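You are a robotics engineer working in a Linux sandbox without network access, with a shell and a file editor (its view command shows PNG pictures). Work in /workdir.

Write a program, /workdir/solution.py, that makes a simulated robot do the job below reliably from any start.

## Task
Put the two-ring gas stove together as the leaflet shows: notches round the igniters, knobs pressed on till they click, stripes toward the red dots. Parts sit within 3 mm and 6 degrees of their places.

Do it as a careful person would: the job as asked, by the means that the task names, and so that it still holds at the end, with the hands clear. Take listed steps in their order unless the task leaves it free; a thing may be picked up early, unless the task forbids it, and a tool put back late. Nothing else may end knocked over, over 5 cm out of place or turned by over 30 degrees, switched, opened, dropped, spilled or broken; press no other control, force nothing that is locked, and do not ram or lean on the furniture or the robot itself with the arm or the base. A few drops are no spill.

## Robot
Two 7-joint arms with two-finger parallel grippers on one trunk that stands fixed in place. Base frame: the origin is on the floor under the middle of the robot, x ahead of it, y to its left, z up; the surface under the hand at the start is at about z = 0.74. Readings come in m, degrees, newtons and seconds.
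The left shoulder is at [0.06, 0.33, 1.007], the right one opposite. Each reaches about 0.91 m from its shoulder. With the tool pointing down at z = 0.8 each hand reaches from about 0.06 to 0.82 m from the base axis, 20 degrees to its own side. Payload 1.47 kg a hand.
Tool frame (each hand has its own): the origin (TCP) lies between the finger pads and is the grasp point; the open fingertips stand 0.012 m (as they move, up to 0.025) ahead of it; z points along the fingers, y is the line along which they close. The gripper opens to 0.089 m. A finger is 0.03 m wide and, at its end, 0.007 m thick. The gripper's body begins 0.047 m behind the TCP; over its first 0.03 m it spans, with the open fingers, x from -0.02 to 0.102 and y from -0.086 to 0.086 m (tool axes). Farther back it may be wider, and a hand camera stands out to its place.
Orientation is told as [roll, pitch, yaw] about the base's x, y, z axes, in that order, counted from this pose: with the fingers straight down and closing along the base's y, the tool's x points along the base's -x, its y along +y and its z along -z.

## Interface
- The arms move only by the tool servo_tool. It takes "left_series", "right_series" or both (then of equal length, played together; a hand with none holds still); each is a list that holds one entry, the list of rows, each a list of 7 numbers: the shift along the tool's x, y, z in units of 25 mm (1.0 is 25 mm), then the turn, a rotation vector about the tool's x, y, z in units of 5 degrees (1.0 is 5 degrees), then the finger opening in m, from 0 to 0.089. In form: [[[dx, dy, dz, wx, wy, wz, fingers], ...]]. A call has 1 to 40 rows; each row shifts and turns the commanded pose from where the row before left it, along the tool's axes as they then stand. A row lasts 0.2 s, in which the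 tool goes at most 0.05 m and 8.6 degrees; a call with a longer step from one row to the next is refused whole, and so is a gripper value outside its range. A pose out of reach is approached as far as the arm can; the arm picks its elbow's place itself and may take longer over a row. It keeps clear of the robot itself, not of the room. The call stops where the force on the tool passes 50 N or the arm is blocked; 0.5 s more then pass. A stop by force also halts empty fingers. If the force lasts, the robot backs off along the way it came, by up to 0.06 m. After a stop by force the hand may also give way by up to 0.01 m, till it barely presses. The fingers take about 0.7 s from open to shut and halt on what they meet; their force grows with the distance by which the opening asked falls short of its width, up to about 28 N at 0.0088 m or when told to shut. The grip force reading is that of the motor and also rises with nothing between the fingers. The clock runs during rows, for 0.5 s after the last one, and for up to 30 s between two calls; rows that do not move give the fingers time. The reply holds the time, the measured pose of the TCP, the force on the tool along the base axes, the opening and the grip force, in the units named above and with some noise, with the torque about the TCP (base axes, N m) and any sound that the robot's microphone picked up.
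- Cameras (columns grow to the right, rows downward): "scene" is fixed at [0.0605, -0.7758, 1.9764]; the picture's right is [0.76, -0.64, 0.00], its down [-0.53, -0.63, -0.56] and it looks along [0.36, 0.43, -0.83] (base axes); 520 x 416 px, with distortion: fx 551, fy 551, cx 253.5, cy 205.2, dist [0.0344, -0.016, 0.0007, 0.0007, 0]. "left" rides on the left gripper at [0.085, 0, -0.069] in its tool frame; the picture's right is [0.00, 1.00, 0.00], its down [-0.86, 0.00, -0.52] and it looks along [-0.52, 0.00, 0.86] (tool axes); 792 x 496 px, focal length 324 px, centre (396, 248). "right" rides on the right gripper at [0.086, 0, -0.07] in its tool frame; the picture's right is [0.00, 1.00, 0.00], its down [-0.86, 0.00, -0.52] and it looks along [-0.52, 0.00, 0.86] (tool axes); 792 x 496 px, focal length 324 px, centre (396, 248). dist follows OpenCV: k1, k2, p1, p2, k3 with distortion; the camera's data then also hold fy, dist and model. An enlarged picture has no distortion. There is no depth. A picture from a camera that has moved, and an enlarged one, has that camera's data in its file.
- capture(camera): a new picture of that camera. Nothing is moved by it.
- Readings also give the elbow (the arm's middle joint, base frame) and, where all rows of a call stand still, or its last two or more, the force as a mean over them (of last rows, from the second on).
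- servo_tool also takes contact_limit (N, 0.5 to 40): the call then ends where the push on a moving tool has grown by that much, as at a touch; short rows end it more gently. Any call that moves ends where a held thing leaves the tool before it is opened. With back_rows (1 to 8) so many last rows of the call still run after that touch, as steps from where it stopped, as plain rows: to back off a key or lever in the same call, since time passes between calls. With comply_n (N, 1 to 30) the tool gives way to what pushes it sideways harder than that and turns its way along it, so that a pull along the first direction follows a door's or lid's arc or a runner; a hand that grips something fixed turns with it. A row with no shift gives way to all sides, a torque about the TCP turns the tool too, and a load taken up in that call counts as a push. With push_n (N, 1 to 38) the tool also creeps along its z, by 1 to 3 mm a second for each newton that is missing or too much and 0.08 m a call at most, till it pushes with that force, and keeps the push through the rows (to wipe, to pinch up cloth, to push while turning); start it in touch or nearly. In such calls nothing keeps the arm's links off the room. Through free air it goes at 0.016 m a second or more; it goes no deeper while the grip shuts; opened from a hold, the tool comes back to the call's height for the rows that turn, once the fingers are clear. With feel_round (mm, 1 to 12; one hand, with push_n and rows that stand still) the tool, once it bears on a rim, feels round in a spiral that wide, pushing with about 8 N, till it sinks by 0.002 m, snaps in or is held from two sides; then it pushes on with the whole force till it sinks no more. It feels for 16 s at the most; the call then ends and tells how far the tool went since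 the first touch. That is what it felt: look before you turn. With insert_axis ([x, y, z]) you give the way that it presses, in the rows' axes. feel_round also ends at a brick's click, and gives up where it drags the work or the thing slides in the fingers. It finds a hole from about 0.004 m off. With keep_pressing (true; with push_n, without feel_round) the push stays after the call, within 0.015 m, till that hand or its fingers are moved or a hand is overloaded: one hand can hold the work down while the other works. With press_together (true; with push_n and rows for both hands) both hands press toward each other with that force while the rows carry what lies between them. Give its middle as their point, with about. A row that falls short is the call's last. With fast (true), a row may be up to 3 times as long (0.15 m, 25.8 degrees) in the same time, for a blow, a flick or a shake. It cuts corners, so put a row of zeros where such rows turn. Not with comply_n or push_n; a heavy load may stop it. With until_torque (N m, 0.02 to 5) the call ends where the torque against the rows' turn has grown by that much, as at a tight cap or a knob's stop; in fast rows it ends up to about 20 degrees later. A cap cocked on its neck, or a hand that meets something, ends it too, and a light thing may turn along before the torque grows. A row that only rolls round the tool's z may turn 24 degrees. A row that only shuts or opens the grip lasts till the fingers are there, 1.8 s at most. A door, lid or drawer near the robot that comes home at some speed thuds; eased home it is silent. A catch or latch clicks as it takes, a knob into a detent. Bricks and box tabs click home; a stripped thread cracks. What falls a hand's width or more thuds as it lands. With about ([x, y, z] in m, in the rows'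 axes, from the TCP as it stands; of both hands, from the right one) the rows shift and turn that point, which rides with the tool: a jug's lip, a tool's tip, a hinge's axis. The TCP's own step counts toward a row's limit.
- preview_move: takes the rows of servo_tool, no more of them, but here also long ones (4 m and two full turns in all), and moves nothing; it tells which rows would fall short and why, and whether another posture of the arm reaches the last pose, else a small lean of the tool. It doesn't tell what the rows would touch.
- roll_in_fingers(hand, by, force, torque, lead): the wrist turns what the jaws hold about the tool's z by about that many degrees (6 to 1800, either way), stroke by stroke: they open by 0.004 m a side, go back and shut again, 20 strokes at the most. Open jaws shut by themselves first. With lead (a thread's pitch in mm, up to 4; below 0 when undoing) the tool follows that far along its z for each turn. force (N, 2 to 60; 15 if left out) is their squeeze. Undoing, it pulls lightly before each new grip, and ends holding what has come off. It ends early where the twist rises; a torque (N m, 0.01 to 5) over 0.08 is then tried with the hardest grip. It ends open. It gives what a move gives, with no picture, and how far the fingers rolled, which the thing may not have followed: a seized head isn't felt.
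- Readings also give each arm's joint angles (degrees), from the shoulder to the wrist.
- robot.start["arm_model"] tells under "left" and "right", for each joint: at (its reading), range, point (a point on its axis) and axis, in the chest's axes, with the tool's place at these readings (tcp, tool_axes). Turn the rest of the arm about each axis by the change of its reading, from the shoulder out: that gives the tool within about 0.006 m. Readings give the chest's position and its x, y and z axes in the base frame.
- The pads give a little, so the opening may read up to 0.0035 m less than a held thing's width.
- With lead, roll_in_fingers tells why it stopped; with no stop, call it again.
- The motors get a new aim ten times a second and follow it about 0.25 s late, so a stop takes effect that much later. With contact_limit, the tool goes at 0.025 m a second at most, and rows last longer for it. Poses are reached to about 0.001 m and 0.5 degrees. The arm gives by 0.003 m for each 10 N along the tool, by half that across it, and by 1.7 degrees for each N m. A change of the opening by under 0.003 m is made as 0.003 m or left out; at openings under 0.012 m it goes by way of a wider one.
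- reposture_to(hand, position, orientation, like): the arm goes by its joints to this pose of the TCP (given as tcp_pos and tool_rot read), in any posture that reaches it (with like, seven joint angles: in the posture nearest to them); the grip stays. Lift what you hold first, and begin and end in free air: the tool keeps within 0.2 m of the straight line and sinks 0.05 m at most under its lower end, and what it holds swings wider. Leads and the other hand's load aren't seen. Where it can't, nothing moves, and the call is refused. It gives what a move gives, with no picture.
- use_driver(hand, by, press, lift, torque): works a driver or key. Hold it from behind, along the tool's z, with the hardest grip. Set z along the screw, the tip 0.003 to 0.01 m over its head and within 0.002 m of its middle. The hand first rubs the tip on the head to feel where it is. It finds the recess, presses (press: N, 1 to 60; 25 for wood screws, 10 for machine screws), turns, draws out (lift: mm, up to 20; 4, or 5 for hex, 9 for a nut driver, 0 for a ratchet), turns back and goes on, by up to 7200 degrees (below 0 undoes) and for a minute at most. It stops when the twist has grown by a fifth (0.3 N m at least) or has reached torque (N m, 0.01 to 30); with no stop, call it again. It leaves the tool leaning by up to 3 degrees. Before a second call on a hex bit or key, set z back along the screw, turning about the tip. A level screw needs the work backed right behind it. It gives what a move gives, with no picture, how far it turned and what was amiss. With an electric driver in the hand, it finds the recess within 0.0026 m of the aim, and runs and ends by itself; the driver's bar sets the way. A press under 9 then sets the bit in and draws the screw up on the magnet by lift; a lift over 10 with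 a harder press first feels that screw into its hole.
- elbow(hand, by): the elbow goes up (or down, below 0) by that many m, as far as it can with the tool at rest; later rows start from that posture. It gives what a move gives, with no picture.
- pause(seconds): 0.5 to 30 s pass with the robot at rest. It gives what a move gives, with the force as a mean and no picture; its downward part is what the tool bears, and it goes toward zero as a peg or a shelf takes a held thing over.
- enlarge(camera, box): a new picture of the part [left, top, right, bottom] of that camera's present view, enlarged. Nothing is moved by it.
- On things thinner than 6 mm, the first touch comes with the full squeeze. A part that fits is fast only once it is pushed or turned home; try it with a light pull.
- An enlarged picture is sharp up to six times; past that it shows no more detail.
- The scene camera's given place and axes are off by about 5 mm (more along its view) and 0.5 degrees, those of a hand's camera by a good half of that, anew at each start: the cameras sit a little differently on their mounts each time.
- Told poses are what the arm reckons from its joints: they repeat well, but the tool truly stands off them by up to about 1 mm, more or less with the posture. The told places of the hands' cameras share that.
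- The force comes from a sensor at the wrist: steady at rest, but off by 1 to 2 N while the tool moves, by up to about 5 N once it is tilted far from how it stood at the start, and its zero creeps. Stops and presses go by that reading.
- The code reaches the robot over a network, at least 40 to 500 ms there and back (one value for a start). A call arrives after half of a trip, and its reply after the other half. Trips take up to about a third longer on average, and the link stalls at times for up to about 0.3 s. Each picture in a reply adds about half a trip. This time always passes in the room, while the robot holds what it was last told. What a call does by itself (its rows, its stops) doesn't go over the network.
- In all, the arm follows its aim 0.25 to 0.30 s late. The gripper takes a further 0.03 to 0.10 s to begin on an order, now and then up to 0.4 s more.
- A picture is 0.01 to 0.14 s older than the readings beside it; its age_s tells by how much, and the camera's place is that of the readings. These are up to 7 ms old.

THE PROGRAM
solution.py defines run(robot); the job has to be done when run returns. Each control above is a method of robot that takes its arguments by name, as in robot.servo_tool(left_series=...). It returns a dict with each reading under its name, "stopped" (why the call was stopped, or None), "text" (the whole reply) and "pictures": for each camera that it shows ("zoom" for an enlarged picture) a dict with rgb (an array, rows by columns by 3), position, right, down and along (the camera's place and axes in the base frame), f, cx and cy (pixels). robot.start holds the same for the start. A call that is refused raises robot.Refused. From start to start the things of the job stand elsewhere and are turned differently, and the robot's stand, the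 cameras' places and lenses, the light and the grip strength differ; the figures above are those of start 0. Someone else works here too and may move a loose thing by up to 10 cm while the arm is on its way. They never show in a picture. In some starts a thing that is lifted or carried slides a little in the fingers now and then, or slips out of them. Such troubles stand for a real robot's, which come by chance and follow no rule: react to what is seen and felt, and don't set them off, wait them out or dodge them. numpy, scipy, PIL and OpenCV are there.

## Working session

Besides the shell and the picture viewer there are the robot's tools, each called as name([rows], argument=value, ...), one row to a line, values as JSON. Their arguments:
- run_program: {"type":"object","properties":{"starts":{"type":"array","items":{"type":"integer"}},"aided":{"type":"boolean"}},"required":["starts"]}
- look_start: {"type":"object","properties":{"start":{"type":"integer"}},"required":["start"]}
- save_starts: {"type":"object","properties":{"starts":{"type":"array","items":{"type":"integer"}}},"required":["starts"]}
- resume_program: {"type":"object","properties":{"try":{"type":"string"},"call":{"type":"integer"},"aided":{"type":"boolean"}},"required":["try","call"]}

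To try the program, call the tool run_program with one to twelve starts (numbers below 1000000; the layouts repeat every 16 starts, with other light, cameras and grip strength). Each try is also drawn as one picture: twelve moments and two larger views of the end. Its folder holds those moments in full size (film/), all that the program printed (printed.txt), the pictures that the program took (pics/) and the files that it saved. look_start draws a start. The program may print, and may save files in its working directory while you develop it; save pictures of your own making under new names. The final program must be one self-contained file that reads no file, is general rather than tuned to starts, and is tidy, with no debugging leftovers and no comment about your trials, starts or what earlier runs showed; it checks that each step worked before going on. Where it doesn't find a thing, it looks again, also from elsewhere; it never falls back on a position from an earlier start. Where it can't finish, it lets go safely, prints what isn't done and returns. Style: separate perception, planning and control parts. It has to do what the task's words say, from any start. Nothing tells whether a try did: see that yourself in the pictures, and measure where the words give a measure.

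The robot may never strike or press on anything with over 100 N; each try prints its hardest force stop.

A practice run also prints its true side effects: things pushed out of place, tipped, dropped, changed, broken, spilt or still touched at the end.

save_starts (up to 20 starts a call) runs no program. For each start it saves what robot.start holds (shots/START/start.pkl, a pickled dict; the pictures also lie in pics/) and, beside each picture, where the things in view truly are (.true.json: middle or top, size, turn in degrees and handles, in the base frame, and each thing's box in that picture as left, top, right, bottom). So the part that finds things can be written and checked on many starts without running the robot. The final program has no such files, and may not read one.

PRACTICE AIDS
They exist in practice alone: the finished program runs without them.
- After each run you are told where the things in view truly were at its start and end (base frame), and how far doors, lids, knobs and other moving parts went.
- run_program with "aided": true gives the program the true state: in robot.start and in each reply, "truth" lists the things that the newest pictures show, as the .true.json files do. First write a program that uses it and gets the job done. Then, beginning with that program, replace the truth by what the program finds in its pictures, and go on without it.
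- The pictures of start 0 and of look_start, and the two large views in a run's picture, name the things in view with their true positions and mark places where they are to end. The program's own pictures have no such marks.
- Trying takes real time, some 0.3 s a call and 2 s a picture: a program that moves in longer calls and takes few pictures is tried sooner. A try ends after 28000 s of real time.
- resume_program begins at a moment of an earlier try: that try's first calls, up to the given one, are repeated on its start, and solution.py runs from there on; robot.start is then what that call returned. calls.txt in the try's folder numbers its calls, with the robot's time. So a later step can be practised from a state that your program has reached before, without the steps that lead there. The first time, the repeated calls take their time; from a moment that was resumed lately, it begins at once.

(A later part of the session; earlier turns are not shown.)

```bash
cd /workdir && mkdir -p bak/v5 && cp src/*.py bak/v5/ && wc -l src/*.py && cat src/a_geometry.py src/b_shapes.py
```

```text
  108 src/a_geometry.py
  243 src/b_shapes.py
  629 src/c_perception.py
  423 src/d_planning.py
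  194 src/e_control.py
  351 src/f_job.py
 1948 total
"""Put a two-ring gas stove together, in the order of its leaflet.

Parts of this file: geometry, shapes of the things, perception, planning, control, and the job.
Poses are 4x4 matrices in the base frame; lengths are in m and angles in degrees, except in the
tables of shapes, which are in mm.
"""
import itertools
import math
from dataclasses import dataclass, field, replace
from functools import cached_property, lru_cache

import cv2
import numpy as np
from scipy.optimize import least_squares
from scipy.spatial.transform import Rotation

MM = 0.001


class Setback(Exception):
    """A step didn't work; it can be tried again after a new look."""


# The arithmetic on a picture that shows nothing of use can fail, too; a new look helps there as well.
TROUBLE = (Setback, ValueError, IndexError)


# ======================================================================================
# Geometry
# ======================================================================================

def frame(position=(0, 0, 0), rotation=np.eye(3)):
    pose = np.eye(4)
    pose[:3, :3], pose[:3, 3] = rotation, position
    return pose


def turn(axis, degrees):
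    return frame(rotation=Rotation.from_euler(axis, degrees, degrees=True).as_matrix())


def inverse(pose):
    return frame(-pose[:3, :3].T @ pose[:3, 3], pose[:3, :3].T)


def carried(pose, points):
    return np.asarray(points) @ pose[:3, :3].T + pose[:3, 3]


def moved(pose, by):
    return frame(by) @ pose


def raised(pose, by):
    return moved(pose, (0, 0, by))


def level(position, yaw=0.0):
    return frame(position) @ turn("z", yaw)


def yaw_of(pose):
    return math.degrees(math.atan2(pose[1, 0] - pose[0, 1], pose[0, 0] + pose[1, 1]))


def tilt_of(pose):
    return math.degrees(math.acos(min(1.0, pose[2, 2])))


def bearing(vector):
    return math.degrees(math.atan2(vector[1], vector[0]))


def wrapped(degrees, period=360.0):
    return (degrees + period / 2) % period - period / 2


def apart(a, b):
    """Distance between two poses, seen from above."""
    return float(np.linalg.norm(a[:2, 3] - b[:2, 3]))


def rotation_between(a, b):
    """Rotation vector, in degrees and in a's axes, that turns pose a into pose b."""
    return Rotation.from_matrix(a[:3, :3].T @ b[:3, :3]).as_rotvec(degrees=True)


def is_near(a, b, distance, degrees):
    return math.dist(a[:3, 3], b[:3, 3]) < distance and np.linalg.norm(rotation_between(a, b)) < degrees


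def circle(radius, count):
    angles = np.linspace(0, 2 * np.pi, count, endpoint=False)
    return radius * np.c_[np.cos(angles), np.sin(angles), np.zeros(count)]


def halfway(a, b):
    return level((a[:3, 3] + b[:3, 3]) / 2, yaw_of(a) + wrapped(yaw_of(b) - yaw_of(a)) / 2)


FINGERS_DOWN = frame(rotation=np.diag([-1.0, 1.0, -1.0]))


def tool_pose(position, yaw, pitch=0.0):
    """The tool pointing down, then pitched about its closing line (camera side up) and yawed."""
    return level(position, yaw) @ turn("y", pitch) @ FINGERS_DOWN


# ======================================================================================
# Shapes: edges to look for, and solids that hide things and must not be hit
# ======================================================================================

class Shape:
    """circles: (r, z[, x, y]); lines: (from, to); tubes: (inner r, outer r, z0, z1[, x, y]);
    boxes: (low corner, high corner). All in mm. Lines are the marks that show the yaw."""

    def __init__(self, circles=(), lines=(), tubes=(), boxes=(), spacing=2.5, line_spacing=2.5):
        points, tangents = [np.zeros((0, 3))], [np.zeros((0, 3))]
        for radius, z, x, y in ((*entry, 0, 0)[:4] for entry in circles):
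            outward = circle(1, max(16, int(2 * np.pi * radius / spacing)))
            points.append(radius * outward + (x, y, z))
            tangents.append(np.cross((0, 0, 1), outward))
        round_count = sum(map(len, points))
        for start, end in np.array(lines, float).reshape(-1, 2, 3):
            length = np.linalg.norm(end - start)
            count = max(2, int(length / line_spacing))
            points.append(start + np.outer((np.arange(count) + 0.5) / count, end - start))
            tangents.append(np.tile((end - start) / length, (count, 1)))
        self.points, self.tangents = np.vstack(points) * MM, np.vstack(tangents)
        self.is_mark = np.arange(len(self.points)) >= round_count
        self.tubes = np.array([(*tube, 0, 0)[:6] for tube in tubes], float).reshape(-1, 6) * MM
        self.boxes = np.array(boxes, float).reshape(-1, 2, 3) * MM

    @cached_property
    def probes(self):
        """The points that are tested against other solids."""
        return np.vstack([self.points, *(list(itertools.product(*np.linspace(*box, 3).T)) for box in self.boxes)])

    @cached_property
    def filling(self):
        """Points spread evenly through the solids."""
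        points = np.random.default_rng(0).uniform(self.probes.min(0), self.probes.max(0), (4000, 3))
        return points[self.distance(points) < 0][:200]

    @cached_property
    def middle(self):
        return (self.probes.min(0) + self.probes.max(0)) / 2

    @cached_property
    def radius(self):
        return float(np.linalg.norm(self.probes - self.middle, axis=1).max())

    def distance(self, points):
        """Distance from points, in the shape's frame, to the nearest solid; below 0 inside."""
        nearest = np.full(points.shape[:-1], np.inf)
        gaps = [np.maximum(low - points, points - high) for low, high in self.boxes]
        for inner, outer, z0, z1, x, y in self.tubes:
            r, z = np.hypot(points[..., 0] - x, points[..., 1] - y), points[..., 2]
            radial = np.maximum(r - outer, inner - r) if inner else r - outer
            gaps.append(np.stack([radial, np.maximum(z0 - z, z - z1)], -1))
        for gap in gaps:
            outside = np.linalg.norm(np.maximum(gap, 0), axis=-1)
            nearest = np.minimum(nearest, outside + np.minimum(gap.max(-1), 0))
        return nearest

    def top(self, points):
        """The height of the solids over each point; minus infinity beside them and at a box's rounded brim."""
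        heights = np.full(points.shape[:-1], -np.inf)
        for low, high in self.boxes:
            over = ((points > low + 4 * MM) & (points < high - 4 * MM))[..., :2].all(-1)
            heights[over] = np.maximum(heights[over], high[2])
        for inner, outer, _, z1, x, y in self.tubes:
            r = np.hypot(points[..., 0] - x, points[..., 1] - y)
            over = (r >= inner) & (r < outer)
            heights[over] = np.maximum(heights[over], z1)
        return heights

    def hides(self, points, eye, skin):
        """Which points the solids, grown by skin, hide from the eye (all in the shape's frame)."""
        rays = eye - points
        rays[np.abs(rays) < 1e-9] = 1e-9
        first = 1.2 * MM / np.linalg.norm(rays, axis=1)
        hidden = np.zeros(len(points), bool)
        for low, high in self.boxes:
            a, b = (low - skin - points) / rays, (high + skin - points) / rays
            hidden |= np.maximum(np.minimum(a, b).max(1), first) < np.minimum(np.maximum(a, b).min(1), 1)
        for inner, outer, z0, z1, x, y in self.tubes:
            a, b = (z0 - skin - points[:, 2]) / rays[:, 2], (z1 + skin - points[:, 2]) / rays[:, 2]
            enter, leave = np.maximum(np.minimum(a, b), first), np.minimum(np.maximum(a, b), 1)
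            start, way = points[:, :2] - (x, y), rays[:, :2]
            closest = np.clip(-(start * way).sum(1) / (way * way).sum(1), enter, leave)
            radii = np.array([np.linalg.norm(start + way * t[:, None], axis=1) for t in (enter, leave, closest)])
            hidden |= (enter < leave) & (radii.min(0) < outer + skin) & (radii.max(0) > inner - skin)
        return hidden


def outline(x0, x1, y0, y1, z):
    corners = [(x0, y0, z), (x1, y0, z), (x1, y1, z), (x0, y1, z)]
    return list(zip(corners, corners[1:] + corners[:1]))


def quartered(pairs):
    """Pairs of points, repeated in the four quarter turns about z."""
    turns = [turn("z", 90 * i)[:3, :3] for i in range(4)]
    return [np.array(pair) @ rotation.T for pair in pairs for rotation in turns]


def dish_shape():
    return Shape(circles=[(58, 13), (55.85, 13), (31.9, 2), (53, 2)], spacing=4,
                 tubes=[(31.9, 55.85, 0, 2), (55.85, 58, 3, 13)])


def head_shape(radius, spigot, bore, notch):
    rim = radius - 0.7
    shape = Shape(circles=[(radius, 0.4), (radius - 0.25, 12), (spigot - 0.1, 12), (spigot - 0.1, 16.7), (bore, 17)],
                  lines=[((notch, -3.5, 12), (notch, 3.5, 12))]
                  + [((notch, y, 12), (rim, y, 12)) for y in (-3.5, 3.5)], line_spacing=0.5,
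                  tubes=[(bore, radius, 0, 12), (bore, spigot, 12, 17)])
    keep = shape.is_mark | (shape.points[:, 0] < notch * MM) | (np.abs(shape.points[:, 1]) > 4 * MM)
    shape.points, shape.tangents, shape.is_mark = shape.points[keep], shape.tangents[keep], shape.is_mark[keep]
    return shape


def ring_shape(radius, bore):
    return Shape(circles=[(radius, 11), (radius, 0), (bore + 1, 11), (bore, 10), (bore, 1)], spacing=2,
                 tubes=[(bore, radius, 0, 11)])


def lid_shape(radius):
    return Shape(circles=[(radius, 0), (radius, 6.8), (radius - 2.3, 0), (radius - 3.55, 0.4)], spacing=1.5,
                 tubes=[(0, radius, 0, 6.8)])


def support_shape():
    arm = [((32, y, z), (66, y, z)) for y in (-1.9, 1.9) for z in (38, 46)]
    post = [((x, y, 9), (x, y, top)) for y in (-1.9, 1.9) for x, top in ((60, 38), (66, 46))]
    prongs = quartered([((32, -1.9, 38), (66, 1.9, 46)), ((60, -1.9, 8), (66, 1.9, 38))])
    return Shape(circles=[(63.9, 0), (63.9, 8), (60.1, 8), (60.1, 0)], lines=quartered(arm + post), spacing=5,
                 line_spacing=4, tubes=[(60.1, 63.9, 0, 8)], boxes=[(p.min(0), p.max(0)) for p in prongs])


def knob_shape():
    foot = [((-14, y, 13), (14, y, 13)) for y in (-5.5, 5.5)]
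    return Shape(circles=[(16.9, 0), (16.9, 12.5), (3.6, 0)], spacing=1.5, line_spacing=1.5,
                 lines=outline(2, 15, -1.5, 1.5, 26) + outline(-15.7, 15.7, -5.2, 5.2, 25.3) + foot,
                 tubes=[(0, 16.9, 0, 12.6)], boxes=[((-15.7, -5.2, 12.6), (15.7, 5.2, 25.3))])


def seat_shape(spigot, igniter):
    """A burner's seat on the stove; the igniter stands on its -x side."""
    return Shape(circles=[(30.9, 0), (30.9, 2), (29.3, 3.5), (spigot, 3.5), (spigot, 12), (spigot - 0.6, 12.5),
                          (spigot - 4, 12.2), (2.2, 18, -igniter, 0)],
                 tubes=[(0, 30.9, 0, 2), (0, 29.3, 2, 3.5), (spigot - 4, spigot, 3.5, 12.2),
                        (0, 2.2, 3.5, 18.5, -igniter, 0)])


# The stove's frame: on its top, midway between the red dots; x to the back, y to the large burner.
BURNER_Y = {"large": 93.0, "small": -93.0}
SEAT_X, STEM_X = 96.5, -25.2
STOVE_HEIGHT = 56.5
ROUGH_TABLE_HEIGHT = 0.74
DOTS = np.array([(0, y, 0) for y in BURNER_Y.values()]) * MM
STOVE = Shape(circles=[(r, z, x, y) for y in BURNER_Y.values()
                       for r, z, x in ((30.9, 2, SEAT_X), (9, 2, STEM_X), (4, 0, 0))],
              lines=outline(-55, 201, -188, 188, -1), line_spacing=12,
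              boxes=[((-57, -190, -STOVE_HEIGHT), (203, 190, 0)), ((203, -140, -45), (218, -110, -15))])
SEATS = {"large": seat_shape(12, 26.7), "small": seat_shape(8, 21.2)}
STEM = Shape(circles=[(9, 0), (9, 2), (3, 2), (3, 13.2), (2.1, 14.4), (4, 0, -STEM_X, 0)], spacing=1,
             tubes=[(0, 9, 0, 2), (0, 3, 2, 13.4)])
BOARD = Shape(lines=outline(-165, 165, -122.5, 122.5, 8.8), line_spacing=4,
              boxes=[((-165, -122.5, 0), (165, 122.5, 8.8))])
BOARD_HEIGHT = 8.8 * MM
TABLE = Shape(boxes=[((0, -2000, -40), (2000, 2000, 0))])
WALL = Shape(boxes=[((-10, -2000, 0), (500, 2000, 2500))])
# The leaflet leans back on a stand; its frame is at the middle of its front foot.
LEAFLET = Shape(lines=[((-6, y, 0), (90, y, 270)) for y in (-216, 216)] + [((90, -216, 270), (90, 216, 270))],
                line_spacing=10, boxes=[((16 * i - 6, -216, 44 * i), (193, 216, 44 * i + 50)) for i in range(6)])


# Ways in which a part can come to lie, each as the tilts to try.
FLAT, LEANING, ON_ITS_SIDE, OVERTURNED = (0,), (16, 32), (90,), (131, 148, 164, 180)
TIPPED = 55.0


@dataclass(frozen=True, eq=False)
class Kind:
    """A kind of part. period: the turn after which it looks the same (0 if round); seat: the height of its
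    foot over the stove's top once it is in place; sink: how far it goes down into or over what takes it;
    usual_match: the share of its edges that a picture shows as a rule; lies: how it can lie after a fall."""
    name: str
    shape: Shape
    finish: str
    period: float
    seat: float
    sink: float
    usual_match: float
    lies: tuple = (FLAT, LEANING, ON_ITS_SIDE, OVERTURNED)


DISH = Kind("drip dish", dish_shape(), "metal", 0, 0, 4 * MM, 0.64, (FLAT, LEANING))
HEADS = {size: Kind(f"{size} burner head", head_shape(*radii), "metal", 360, 3.5 * MM, 15 * MM, 0.55)
         for size, radii in (("large", (28.8, 15.9, 12.7, 23.6)), ("small", (23.4, 11.9, 8.7, 17.7)))}
RINGS = {size: Kind(f"{size} flame ring", ring_shape(*radii), "brass", 0, 15.5 * MM, 5 * MM, 0.67,
                    (FLAT, LEANING, ON_ITS_SIDE))
         for size, radii in (("large", (23.55, 16.6)), ("small", (18, 12.6)))}
LIDS = {size: Kind(f"{size} burner lid", lid_shape(radius), "enamel", 0, 22.3 * MM, 5 * MM, 0.72)
        for size, radius in (("large", 27.7), ("small", 22.28))}
SUPPORT = Kind("pan support", support_shape(), "enamel", 90, 0, 13 * MM, 0.54, (FLAT, LEANING))
KNOB = Kind("knob", knob_shape(), "plain", 360, 2.5 * MM, 12 * MM, 0.52)


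@dataclass(eq=False)
class Body:
    """A shape at a pose."""
    shape: Shape
    pose: np.ndarray

    def distance(self, points):
        return self.shape.distance(carried(inverse(self.pose), points))

    def top(self, points):
        """The body's height over each point, as if it stood level."""
        return self.pose[2, 3] + self.shape.top(carried(inverse(level(self.pose[:3, 3], yaw_of(self.pose))), points))


# The hand, in its tool frame.
OPEN = 0.089


def finger_tip(width):
    """How far the fingertips stand ahead of the TCP; the fingers swing on 55 mm links."""
    return math.sqrt(0.055 ** 2 - (width / 2 - 0.009) ** 2) - 0.030


def finger_boxes(width):
    gap, tip = width / 2 / MM, finger_tip(width) / MM
    finger = [((-15, gap, tip - 45), (15, gap + 7, tip)), ((-9, gap + 7, tip - 50), (9, gap + 14, tip - 8)),
              ((-18, gap, -47), (18, gap + 36, tip - 42))]
    return finger + [((low[0], -high[1], low[2]), (high[0], -low[1], high[2])) for low, high in finger]


@lru_cache
def hand_shape(width):
    """Fingers, links, camera, body and wrist; all but the fingers with some room to spare."""
    span = max(width / 2 / MM + 46, 62)
    boxes = [((-24, -span, -85), (24, span, -44)), ((50, -28, -150), (112, 28, -43)),
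             ((-65, -65, -150), (60, 65, -80))]
    return Shape(circles=[(120, -200), (120, -320)], spacing=25, boxes=finger_boxes(width) + boxes,
                 tubes=[(0, 65, -200, -150), (0, 120, -320, -200)])
```

```bash
cd /workdir && cat src/d_planning.py
```

```text
# ======================================================================================
# Planning
# ======================================================================================

ELBOW_RADIUS = 0.15


class ArmBuild:
    """An arm's kinematics. Its plain posture has the elbow up (the third joint at zero) and the wrist well bent."""

    FREE_JOINTS = [0, 1, 3, 4, 5, 6]

    def __init__(self, start, side):
        model = start["arm_model"][side]
        chest = frame(start["chest position"], np.array(start["chest axes"]).T)
        self.points, self.axes = carried(chest, model["point"]), np.array(model["axis"]) @ chest[:3, :3].T
        self.axes /= np.linalg.norm(self.axes, axis=1, keepdims=True)
        self.tool = chest @ frame(model["tcp"], Rotation.from_matrix(np.array(model["tool_axes"]).T).as_matrix())
        self.readings, self.ranges = np.array(model["at"]), np.array(model["range"])
        self.outward = 1 if side == "left" else -1
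        self.shoulder = self.points[1]
        self.stretch = math.dist(self.points[3], self.shoulder) + math.dist(self.points[5], self.points[3]) - 8 * MM
        wrist = carried(inverse(self.tool), self.points[5])
        self.hand_length, self.wrist_offset = -wrist[2], math.hypot(*wrist[:2])

    def _to_wrist(self, pose):
        return pose[:3, 3] - self.hand_length * pose[:3, 2] - self.shoulder

    def reserve(self, pose):
        """How much farther the arm could stretch at this tool pose."""
        wrist = self._to_wrist(pose)
        along = wrist @ pose[:3, 2]
        across = math.sqrt(max(wrist @ wrist - along ** 2, 0)) - self.wrist_offset
        return self.stretch - math.hypot(along, across)

    def spin(self, pose):
        """The tool's yaw against the arm's direction: 180 with the camera on the far side, where the
        last joint is mid-range; 0 and 360 lie beyond that joint's ends."""
        return (yaw_of(pose @ FINGERS_DOWN) - bearing(self._to_wrist(pose))) % 360

    def bearing_of(self, point):
        return bearing(np.asarray(point) - self.shoulder)

    def forward(self, joints):
        """The tool's pose, and each joint's point and axis, at these joint angles."""
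        turns = Rotation.from_rotvec(self.axes * (joints - self.readings)[:, None], degrees=True).as_matrix()
        motion, points, axes = np.eye(4), [], []
        for point, axis, rotation in zip(self.points, self.axes, turns):
            points.append(carried(motion, point))
            axes.append(motion[:3, :3] @ axis)
            motion = motion @ frame(point - rotation @ point, rotation)
        return motion @ self.tool, np.array(points), np.array(axes)

    def joints_for(self, pose):
        """The joint angles of the plain posture for a tool pose; None where it has none."""
        if self.reserve(pose) < 5 * MM:
            return None
        first = bearing(self._to_wrist(pose)) * np.sign(self.axes[0, 2])
        last = (180 - self.spin(pose)) * np.sign(self.axes[6] @ self.tool[:3, 2])
        joints = np.array([first, 10, 0, 100, 0, 60, last], float)
        for _ in range(30):
            tool, points, axes = self.forward(joints)
            miss = np.r_[pose[:3, 3] - tool[:3, 3], Rotation.from_matrix(pose[:3, :3] @ tool[:3, :3].T).as_rotvec()]
            if np.abs(miss).max() < 1e-4:
                joints[6] = wrapped(joints[6])
                room = np.minimum(joints - self.ranges[:, 0], self.ranges[:, 1] - joints)
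                is_plain = abs(joints[4]) < 130 and joints[5] > max(12, abs(joints[4]) / 4)
                return joints if is_plain and room.min() > 8 else None
            jacobian = np.c_[np.cross(axes, tool[:3, 3] - points), axes][self.FREE_JOINTS].T
            step = np.degrees(np.linalg.solve(jacobian.T @ jacobian + 1e-6 * np.eye(6), jacobian.T @ miss))
            joints[self.FREE_JOINTS] += step * min(1, 25 / np.abs(step).max())
        return None


def between(start, goal, step, step_turn):
    """Poses on the straight way to the goal."""
    way, rotation = goal[:3, 3] - start[:3, 3], rotation_between(start, goal)
    count = max(1, math.ceil(max(np.linalg.norm(way) / step, np.linalg.norm(rotation) / step_turn)))
    return [frame(start[:3, 3] + way * t, start[:3, :3] @ Rotation.from_rotvec(rotation * t, degrees=True).as_matrix())
            for t in np.arange(1, count + 1) / count]


def gap(body, obstacles, enough=0.03):
    """The least distance from a body to the obstacles, up to what is enough."""
    probes, middle, least = carried(body.pose, body.shape.probes), carried(body.pose, body.shape.middle), enough
    for other in obstacles:
        if other.distance(middle) < body.shape.radius + least:
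            others_probes = carried(other.pose, other.shape.probes)
            least = min(least, other.distance(probes).min(), body.distance(others_probes).min())
    return least


def hand_at(tool, width):
    return Body(hand_shape(round(width, 3)), tool)


def room(tool, width, obstacles, load=None):
    """The gap round the hand at a tool pose, and round the load (a body in the tool's frame) that it holds."""
    moving = [hand_at(tool, width)] + ([Body(load.shape, tool @ load.pose)] if load else [])
    return min(gap(body, obstacles) for body in moving)


def elbow_room(build, joints, obstacles):
    """The gap between the elbow and the walls."""
    elbow = build.forward(joints)[1][3]
    return min((body.distance(elbow) - ELBOW_RADIUS for body in obstacles if body.shape is WALL), default=math.inf)


def reaches(build, tool, obstacles):
    """Whether the arm has a plain posture for a tool pose, with its elbow off the walls."""
    joints = build.joints_for(tool)
    return joints is not None and elbow_room(build, joints, obstacles) > 0


# ---- ways through the air

TRAVEL_HEIGHTS, TRAVEL_ROOM, TRAVEL_SAG = (0.87, 0.91, 0.96), 0.015, 0.04


def home_pose(build):
    return tool_pose((0.33, 0.36 * build.outward, 1.06), 180, 15)


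def aloft(build, pose, height):
    """A pose at that height over this one, drawn in as far as the arm needs."""
    inward = (build.shoulder - pose[:3, 3]) * (1, 1, 0) / math.dist(build.shoulder[:2], pose[:2, 3])
    options = (moved(raised(pose, max(0, height - pose[2, 3])), inward * by) for by in (0, 0.03, 0.06, 0.1))
    return next((option for option in options if build.joints_for(option) is not None), pose)


def route(build, joints, start, goal, width, obstacles, load):
    """The poses through which an arm that moves by its joints gets to the goal without touching anything."""
    if build.joints_for(goal) is None:
        raise Setback("a pose is out of reach")

    def is_clear(first, last):
        if last is None:
            return False
        steps = np.linspace(first, last, 6 + int(np.abs(last - first).max() / 6))
        tools = [build.forward(angles)[0] for angles in steps]
        rooms, heights = [room(tool, width, obstacles, load) for tool in tools], [tool[2, 3] for tool in tools]
        elbows = [elbow_room(build, angles, obstacles) for angles in steps]
        return (min(rooms) > min(TRAVEL_ROOM, rooms[0] - 2 * MM, rooms[-1] - 2 * MM)
                and min(heights) > min(heights[0], heights[-1]) - TRAVEL_SAG
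                and min(elbows) >= min(0, elbows[0]))

    def ways():
        """Direct first, then ever higher; a load is kept as low as can be."""
        yield [goal]
        for height in TRAVEL_HEIGHTS if load else TRAVEL_HEIGHTS[-1:]:
            up, over = aloft(build, start, height), aloft(build, goal, height)
            yield from ([over, goal], [up, goal], [up, over, goal])
        yield [up, tool_pose((0.45, (start[1, 3] + goal[1, 3]) / 2, 1.03), 180, 10), over, goal]

    for poses in ways():
        postures = [joints] + [build.joints_for(pose) for pose in poses]
        if all(is_clear(first, last) for first, last in zip(postures, postures[1:])):
            return poses
    raise Setback("there is no clear way for the arm")


# ---- where to look from

def looking_at(point, mount, yaw, pitch, distance, above=12.0):
    """Tool pose whose camera sees the point that many degrees above its axis, clear of the fingers."""
    camera = tool_pose((0, 0, 0), yaw, pitch) @ mount @ turn("x", above)
    return tool_pose(point - carried(camera, (0, 0, distance)), yaw, pitch)


def survey_poses(build, mount, round_number):
    """High poses from which a camera sees its half of the table; each round, from slightly other places."""
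    shift = (0.04 * (round_number % 2), -0.05 * (round_number % 3), 0)
    aims = [(0.45, 0.4, 29), (0.78, 0.4, 38), (0.76, 0.12, 38), (0.47, 0.12, 27)]
    poses = [looking_at(np.add((x, y, ROUGH_TABLE_HEIGHT), shift) * (1, build.outward, 1), mount, 180, pitch, 0.43)
             for x, y, pitch in aims]
    return [pose for pose in poses if build.joints_for(pose) is not None]


def calibration_poses(build, lens, stove, obstacles, count=6):
    """Tool poses, turned as differently as the arm allows, from which both red dots are seen."""
    def is_good(pose):
        view = View(lens.picture, pose @ lens.pose, [Body(Shape(boxes=finger_boxes(OPEN)), pose)])
        return (reaches(build, pose, obstacles) and view.sees(carried(stove, DOTS), 0.012).all()
                and room(pose, OPEN, obstacles) > 0.025)

    point = stove[:3, 3]
    options = list(filter(is_good, (looking_at(point, lens.pose, build.bearing_of(point) + spin, pitch, 0.24)
                                    for spin in range(100, 261, 20) for pitch in range(-12, 37, 8))))
    chosen = options[:1]
    while 0 < len(chosen) < count:
        chosen.append(max(options, key=lambda pose: min(np.linalg.norm(rotation_between(pose, c)) for c in chosen)))
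    return sorted(chosen, key=build.spin)


def poses_round(build, lens, point, obstacles, count=3):
    """Tool poses from which the camera looks down on a point from sides as different as the arm allows."""
    def is_good(pose):
        screens = [body for body in obstacles if body.shape in (STOVE, LEAFLET)]
        return (reaches(build, pose, obstacles) and room(pose, OPEN, obstacles) > 0.025
                and lens.placed(pose @ mount).sees(point + circle(5 * MM, 4) + (0, 0, 8 * MM), others=screens).all())

    mount = lens.pose
    options = list(filter(is_good, (looking_at(point, mount, build.bearing_of(point) + spin, pitch, 0.26)
                                    for spin in range(100, 261, 40) for pitch in range(-2, 59, 12))))
    spreads = {chosen: min(apart(options[a] @ mount, options[b] @ mount) for a, b in itertools.combinations(chosen, 2))
               for chosen in itertools.combinations(range(len(options)), count)}
    return [options[index] for index in max(spreads, key=spreads.get, default=())]


def look_pose(build, mount, point, width, obstacles, variant=0):
    """A pose for a close look down on a point; each variant turns the camera another way."""
    spins = np.roll([180, 140, 220, 100, 260], -variant)
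    for distance, spin, pitch in itertools.product((0.25, 0.31), spins, (20, 10, 30, 0, 40)):
        pose = looking_at(point, mount, build.bearing_of(point) + spin, pitch, distance)
        if reaches(build, pose, obstacles) and room(pose, width, obstacles) > 0.02:
            return pose
    return None


# ---- grips

@dataclass(frozen=True, eq=False)
class Grip:
    """The tool's pose in a part's frame, the width of what the jaws close on, and their opening before."""
    tool: np.ndarray
    width: float
    opening: float
    cost: float


def grips_at(spots, width, opening, heights, pitches, slide=0.0, cost=0.0):
    """Grips at spots (x, y, the tool's yaw), with the fingers' lowest corner at each height; all in mm.
    A pitched finger takes a round wall up to slide off its middle, toward its low corner."""
    grips = []
    for (x, y, yaw), height, pitch in itertools.product(spots, heights, pitches):
        off_middle = min(slide, 0.45 * abs(pitch))
        touch = np.array([x, y, height + (15 - off_middle) * math.sin(math.radians(abs(pitch)))]) * MM
        tool = tool_pose(touch, yaw, pitch) @ frame((np.sign(pitch) * off_middle * MM, 0, -finger_tip(width * MM)))
        grips.append(Grip(tool, width * MM, opening * MM, cost + abs(pitch) / 12 + abs(height - heights[0]) / 2))
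    return grips


@lru_cache
def grips_for(kind):
    """A dish is taken by its rim, a support by a prong, a knob by its bar, and all else round the outside."""
    def round_about(radius, step, yaws):
        return [(radius * math.cos(math.radians(angle)), radius * math.sin(math.radians(angle)), angle + yaw)
                for angle in range(0, 360, step) for yaw in yaws]

    def up_to(limit):
        return range(-limit, limit + 1, 8)

    if kind is DISH:
        return grips_at(round_about(55.9, 15, (90, -90)), 4.2, 20, [4.5], up_to(16))
    if kind is SUPPORT:
        return grips_at(round_about(48, 90, (0, 180)), 4, 24, [31], up_to(32))
    width, all_round = 2 * kind.shape.tubes[0, 1] / MM, round_about(0, 10, (0,))
    if kind is KNOB:
        return (grips_at(round_about(0, 180, (0,)), 11, 24, [14.5, 17], up_to(24))
                + grips_at(all_round, width, width + 12, [4, 6], up_to(24), 10, cost=5))
    heights = [1.8, 3] if kind in LIDS.values() else [2.8, 5]
    return (grips_at(all_round, width, width + 14, heights, up_to(40), 12)
            + grips_at(all_round, width, width + 7, heights[:1], up_to(16), 12, cost=2))


def grips_across(kind, pitch, spare, along=0.0, off_middle=0.0, cost=0.0):
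    """Grips across a part's round wall at that pitch to its axis, shifted along the axis or off the middle
    of the fingers; all in mm. There are none for a part that is wider than the jaws."""
    _, radius, low, high = kind.shape.tubes[0, :4]
    width, opening, touch = 2 * radius, 2 * radius + spare * MM, (0, 0, (low + high) / 2 + along * MM)
    return [Grip(tool_pose(touch, yaw, pitch) @ frame((off_middle * MM, 0, depth * MM - finger_tip(width))),
                 width, opening, cost + (5 - depth) / 2)
            for yaw in range(0, 360, 10) for depth in (-1, 1.6, 5) if opening < OPEN]


@lru_cache
def turning_grips(kind):
    """Grips from the side or from below, which leave a part's top free for the other hand."""
    return [grip for pitch in range(60, 301, 8) for spare, cost in ((14, 0), (7, 2))
            for grip in grips_across(kind, pitch, spare, along=-8 * abs(math.sin(math.radians(pitch))),
                                     cost=cost + abs(pitch - 180) / 60)]


@lru_cache
def freeing_grips(kind):
    """Grips from all sides and with the corners of the fingers, to get a part out of a tight spot."""
    return [grip for pitch in range(0, 360, 10) for off_middle in (-11, 0, 11)
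            for grip in grips_across(kind, pitch, 7, off_middle=off_middle, cost=abs(off_middle) / 11)]


# ---- picking and placing

STAND_OFF, RELEASE = 0.07, 0.012


def backed_off(tool, by=STAND_OFF):
    return tool @ frame((0, 0, -by))


def strain(build, tool):
    """How awkward a tool pose is for the arm; infinite out of reach."""
    reserve = build.reserve(tool)
    if reserve < 10 * MM or tilt_of(tool @ FINGERS_DOWN) > 60:
        return math.inf
    return tilt_of(tool @ FINGERS_DOWN) / 20 + ((build.spin(tool) - 180) / 110) ** 2 + max(0, 0.04 - reserve) / 0.01


def crowding(build, tool, widths, obstacles, lift=STAND_OFF):
    """What it costs to have things close to the hand as it works at a pose; infinite if they are in its way,
    or if the arm can't back off from there or lift that far."""
    if not all(reaches(build, pose, obstacles) for pose in (tool, backed_off(tool), raised(tool, lift))):
        return math.inf
    least, above = (min(room(pose, width, obstacles) for width in widths) for pose in (tool, raised(tool, 4 * MM)))
    return max(0, 5.5 - above / MM) + 3 * max(0, 1.5 - least / MM) if least > 0 else math.inf


def cheapest(options, further_cost):
    """The option (cost, thing) with about the least sum of its cost and its further cost, as (sum, thing).
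    The longer the search lasts, the less it asks for."""
    best = (math.inf, None)
    for count, (cost, thing) in enumerate(sorted(options, key=lambda option: option[0])):
        if cost + 0.02 * count >= best[0]:
            break
        best = min(best, (cost + further_cost(thing), thing), key=lambda option: option[0])
    return best


def alike(kind, pose):
    """The poses in which a part looks the same as in this one."""
    return [pose @ turn("z", yaw) for yaw in range(0, 360, kind.period or 15)]


def hover_pose(build, tool, width, load, obstacles):
    """A pose above and beside the placing pose from which the camera sees past the load, with a clear
    way across; None if there is none."""
    camera_side = tool[:3, 0] * (1, 1, 0) / np.linalg.norm(tool[:2, 0])
    aside = -camera_side * (load.shape.tubes[:, 1].max() + 0.02)
    for height in (0.025, 0.035, 0.045, 0.06, 0.075):
        way = [moved(raised(tool, height), aside * share) for share in (1, 0.66, 0.33, 0)]
        if reaches(build, way[0], obstacles) and min(room(pose, width, obstacles, load) for pose in way) > 7 * MM:
            return way[0]
    return None


def plan_placing(build, load, width, places, obstacles):
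    """The best of the places for a load (a body in the tool's frame), as (cost, place)."""
    def further_cost(place):
        tool = place @ inverse(load.pose)
        cost = crowding(build, tool, (width, width + RELEASE), obstacles, lift=0.025)
        return cost if cost < math.inf and hover_pose(build, tool, width, load, obstacles) is not None else math.inf

    return cheapest([(strain(build, place @ inverse(load.pose)), place) for place in places], further_cost)


def plan_grip(build, part, grips, places, obstacles, shunned):
    """The best of the grips with which an arm can take a part and, if there are places, bring it to one of them,
    as (cost, grip). Tool poses like the shunned ones cost more."""
    def first_cost(grip):
        tool = part.pose @ grip.tool
        repeats = sum(is_near(tool, pose, 0.025, 25) for pose in shunned)
        return grip.cost + strain(build, tool) + least_placing[grip] + repeats ** 2

    def further_cost(grip):
        cost = crowding(build, part.pose @ grip.tool, (grip.width, grip.opening), obstacles)
        if cost < math.inf and places:
            load = Body(part.kind.shape, inverse(grip.tool))
            cost += plan_placing(build, load, grip.width, places, obstacles)[0] - least_placing[grip]
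        return cost

    grips = [grip for grip in grips if strain(build, part.pose @ grip.tool) < math.inf]
    least_placing = {grip: min((strain(build, place @ grip.tool) for place in places), default=0) for grip in grips}
    return cheapest([(first_cost(grip), grip) for grip in grips], further_cost)


def free_places(build, scene, part, lie=np.eye(4)):
    """The part, tilted like that pose and turned every way, on a level spot that has room for it and for
    an arm's hand, near the middle of what both arms reach."""
    radius = part.kind.shape.tubes[:, 1].max()
    spots = scene.spots(scene.fixtures())[::4, ::4].reshape(-1, 3)
    under, beside = (scene.ground(spots[:, None] + circle(ring, 16)) - spots[:, 2:] for ring in (radius + 0.015, 0.11))
    usable = (under == 0).all(1) & (beside < 0.02).all(1) & (spots[:, 0] > scene.table_map.front + radius + 0.02)
    usable &= np.linalg.norm(spots[:, :2] - build.shoulder[:2], axis=1) < 0.66
    standing = [body for body in scene.bodies(part) if len(body.shape.tubes) or body.shape in (LEAFLET, WALL)]
    space = np.min([body.distance(spots + (0, 0, 5 * MM)) for body in standing], 0) - radius
    merit = np.minimum(space, 0.04) - 0.1 * np.linalg.norm(spots[:, :2] - (0.55, 0), axis=1)
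    lie = frame((0, 0, max(0, -(part.kind.shape.points @ lie[2, :3]).min())), lie[:3, :3])
    return [level(spots[np.where(usable, merit, -np.inf).argmax()], yaw) @ lie for yaw in range(0, 360, 30)]


# ---- handing over

def meeting_cost(build, tool, widths, obstacles):
    """What it costs to have things close to the hand where it meets the other one; infinite if it can't."""
    if not all(reaches(build, pose, obstacles) for pose in (tool, backed_off(tool))):
        return math.inf
    least = min(room(tool, width, obstacles) for width in widths)
    return max(0, 6 - least / MM) + abs(build.joints_for(tool)[6]) / 100 if least > MM else math.inf


def plan_taking(build, kind, pose, obstacles):
    """The best grip with which an arm can take a part that is held out at that pose, as (cost, grip)."""
    straight = [grip for grip in grips_for(kind) if tilt_of(grip.tool @ FINGERS_DOWN) < 1]
    return cheapest([(grip.cost, grip) for grip in straight],
                    lambda grip: meeting_cost(build, pose @ grip.tool, (grip.width, grip.opening), obstacles))


def plan_offering(giver, taker, kind, load, width, obstacles):
    """The best tool pose at which one arm holds out its load with the top toward the other, as (cost, pose)."""
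    def further_cost(tool):
        if room(tool, width, obstacles, load) < 0.025 or meeting_cost(giver, tool, [width], []) == math.inf:
            return math.inf
        hands = [hand_at(tool, width), hand_at(tool, width + RELEASE)]
        return plan_taking(taker, kind, tool @ load.pose, obstacles + hands)[0]

    options = []
    for height, lean, spin in itertools.product((0.92, 0.96, 1.0), (90, 60), range(15, 360, 30)):
        tool = frame((0.56, 0, height)) @ turn("x", lean * giver.outward) @ turn("z", spin) @ inverse(load.pose)
        joints = giver.joints_for(tool)
        if joints is not None:
            options.append((50 * (height - 0.92) + (abs(joints[4]) + abs(joints[6])) / 100, tool))
    return cheapest(options, further_cost)
```

```bash
cd /workdir && cat src/e_control.py
```

```text
# ======================================================================================
# Control
# ======================================================================================

class Arm:
    """One arm with its gripper and camera. Its load is the part that it holds, as a body in the tool's frame."""

    ROW_SHIFT, ROW_TURN, ROW_TIME, ROWS_A_CALL = 0.025, 5.0, 0.2, 40
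    TOUCH = 4.5

    def __init__(self, robot, side):
        self.robot, self.side = robot, side
        self.build = ArmBuild(robot.start, side)
        self.opening, self.load, self.held_width, self.heard_click = OPEN, None, 0.0, False
        self._read(robot.start)
        picture = robot.start["pictures"][side]
        axes = Rotation.from_matrix(np.column_stack([picture[name] for name in ("right", "down", "along")]))
        self.lens = View(picture, inverse(self.pose) @ frame(picture["position"], axes.as_matrix()))

    def _read(self, reply):
        side = self.side
        self.pose = frame(reply[f"{side}_tcp_pos"]) @ turn("xyz", reply[f"{side}_tool_rot"]) @ FINGERS_DOWN
        self.width, self.joints = reply[f"{side}_grip_width"], np.array(reply[f"{side}_joint angles"])
        self.stopped, self.at_rest = reply["stopped"], False
        self.heard_click |= any(sound in reply["text"] for sound in ("snap", "click"))

    def _call(self, control, **arguments):
        try:
            return getattr(self.robot, control)(**arguments)
        except self.robot.Refused as refusal:
            raise Setback(f"the robot refused: {refusal}") from refusal

    @property
    def mount(self):
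        return self.lens.pose

    @property
    def holds(self):
        return self.load is not None and self.width > self.held_width / 2

    @property
    def held(self):
        """The load, in the base frame."""
        return Body(self.load.shape, self.pose @ self.load.pose)

    @property
    def bodies(self):
        """The hand and what it holds."""
        return [hand_at(self.pose, self.width)] + ([self.held] if self.holds else [])

    # ---- pictures

    def _come_to_rest(self):
        """The arm creeps on for a moment after a move, and a picture comes without readings of its own."""
        if not self.at_rest:
            self._read(self._call("pause", seconds=0.5))
            self.at_rest = True
            self._check_load()

    def _view(self, picture):
        return View(picture, self.pose @ self.mount, [Body(Shape(boxes=finger_boxes(self.width)), self.pose)])

    def capture(self):
        self._come_to_rest()
        return self._view(self._call("capture", camera=self.side)["pictures"][self.side])

    def enlarge(self, body, margin=0.009):
        """A picture that the body fills, with a margin round it."""
        self._come_to_rest()
        pixels, depth = self.lens.project(carried(inverse(self.pose) @ body.pose, body.shape.points))
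        size, low, high = self.lens.size, pixels.min(0), pixels.max(0)
        half = size / 2 * np.clip(((high - low + 2 * margin * self.lens.f / depth.min()) / size).max(), 1 / 6, 1)
        middle = np.clip((low + high) / 2, half, size - half)
        box = [int(round(value)) for value in (*(middle - half), *(middle + half))]
        return self._view(self._call("enlarge", camera=self.side, box=box)["pictures"]["zoom"])

    # ---- moves

    def _rows(self, goals, speed):
        """Rows for the straight ways from the measured pose through the goals."""
        rows, here = [], self.pose
        for goal in goals:
            for pose in between(here, goal, speed * self.ROW_TIME, 5.0):
                shift, rotation = (inverse(here) @ pose)[:3, 3], rotation_between(here, pose)
                rows.append([*(shift / self.ROW_SHIFT).tolist(), *(rotation / self.ROW_TURN).tolist(), self.opening])
                here = pose
        return rows

    def _still(self, count):
        return [[0, 0, 0, 0, 0, 0, self.opening]] * count

    def _play(self, rows, **options):
        for first in range(0, len(rows), self.ROWS_A_CALL):
            series = {f"{self.side}_series": [rows[first:first + self.ROWS_A_CALL]]}
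            self._read(self._call("servo_tool", **series, **options))
            if self.stopped:
                break
        self._check_load()

    def _check_load(self):
        if self.load is not None and not self.holds:
            raise Setback("it slipped out of the fingers")

    def _check_arrival(self, goal):
        if self.stopped or math.dist(self.pose[:3, 3], goal[:3, 3]) > 6 * MM:
            raise Setback(f"the {self.side} hand didn't get where it was sent ({self.stopped or 'out of reach'})")

    def move(self, *goals, speed=0.1):
        """Go a short way through free air, in straight lines."""
        self._play(self._rows(goals, speed) + self._still(1))
        self._check_arrival(goals[-1])

    def reposture(self, pose, like=None, splits=2):
        """Go through free air by the joints, into the posture like the one given, or else the plain one.
        A swing that is refused as a whole is made in halves."""
        like = self.build.joints_for(pose) if like is None else like
        orientation = Rotation.from_matrix((pose @ FINGERS_DOWN)[:3, :3]).as_euler("xyz", degrees=True)
        try:
            self._read(self._call("reposture_to", hand=self.side, position=pose[:3, 3].tolist(),
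                                  orientation=orientation.tolist(), like=like.tolist()))
        except Setback:
            if not splits:
                raise
            middle = (self.joints + like) / 2
            self.reposture(self.build.forward(middle)[0], middle, splits - 1)
            self.reposture(pose, like, splits - 1)
        self._check_load()
        self._check_arrival(pose)

    def feel_to(self, *goals, speed=0.025, force=TOUCH):
        """Go through the goals till something pushes back with that force. Returns whether something did."""
        self._play(self._rows(goals, speed), contact_limit=force)
        return bool(self.stopped)

    def trim(self, goal):
        """Take out the sideways miss that friction in the joints has left."""
        for _ in range(3):
            if apart(self.pose, goal) < 0.35 * MM or self.feel_to(goal):
                break

    def push_down(self, by, force=TOUCH, speed=0.008):
        return self.feel_to(raised(self.pose, -by), speed=speed, force=force)

    def height_over(self, place):
        return self.held.pose[2, 3] - place[2, 3]

    def lower(self, place, height, sink):
        """Bring the load over its place at that height of the tool, and lower it till it bears; over the
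        last stretch, by which it sinks into the place, slowly."""
        tool = place @ inverse(self.load.pose)
        self.move(raised(self.pose, height - self.pose[2, 3]), raised(tool, height - tool[2, 3]), speed=0.08)
        if not self.feel_to(raised(tool, sink + 2 * MM)):
            self.trim(raised(tool, sink + 2 * MM))
            self.push_down(self.height_over(place) + 4 * MM)

    def press_home(self):
        """Press the load down till it clicks, or else till it withstands a light pull."""
        for force in (24, 34):
            self.push_down(0.02, force, speed=0.005)
            if self.heard_click or self.feel_to(raised(self.pose, 5 * MM), speed=0.003):
                return
        raise Setback("it doesn't click home")

    def feel_round(self):
        """Press the load lightly down and search in a small spiral till it sinks.
        A search that runs its full time leaves the arm aiming off its pose, so the aim is set anew."""
        self._play(self._still(5), push_n=8, feel_round=3, insert_axis=(-self.pose[2, :3]).tolist())
        if not self.stopped:
            self.reposture(self.pose, self.joints)

    def set_opening(self, opening):
        self.opening, self.load = float(min(opening, OPEN)), None
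        self._play(self._still(2))

    def grasp(self, body, grip):
        """Feel in from the stand-off pose of a grip, and close the fingers on the body."""
        tool = body.pose @ grip.tool
        if not self.feel_to(backed_off(tool, 0.045), backed_off(tool, 0.012)):
            self.feel_to(tool, speed=0.015)
        if math.dist(self.pose[:3, 3], tool[:3, 3]) > 2.5 * MM:
            raise Setback("the fingers met something on the way in")
        too_deep = (inverse(tool) @ self.pose)[2, 3]
        self.set_opening(0)
        if abs(self.width - grip.width) > 1.5 * MM + 0.04 * grip.width:
            raise Setback(f"the fingers closed to {self.width / MM:.1f} mm instead of {grip.width / MM:.1f}")
        self.load = Body(body.shape, inverse(grip.tool @ frame((0, 0, too_deep))))
        self.held_width, self.heard_click = self.width, False

    def let_go(self):
        """Open the fingers a little and draw them back."""
        self.set_opening(max(self.opening, self.width + RELEASE))
        self.move(backed_off(self.pose, 0.015), backed_off(self.pose), speed=0.08)
```

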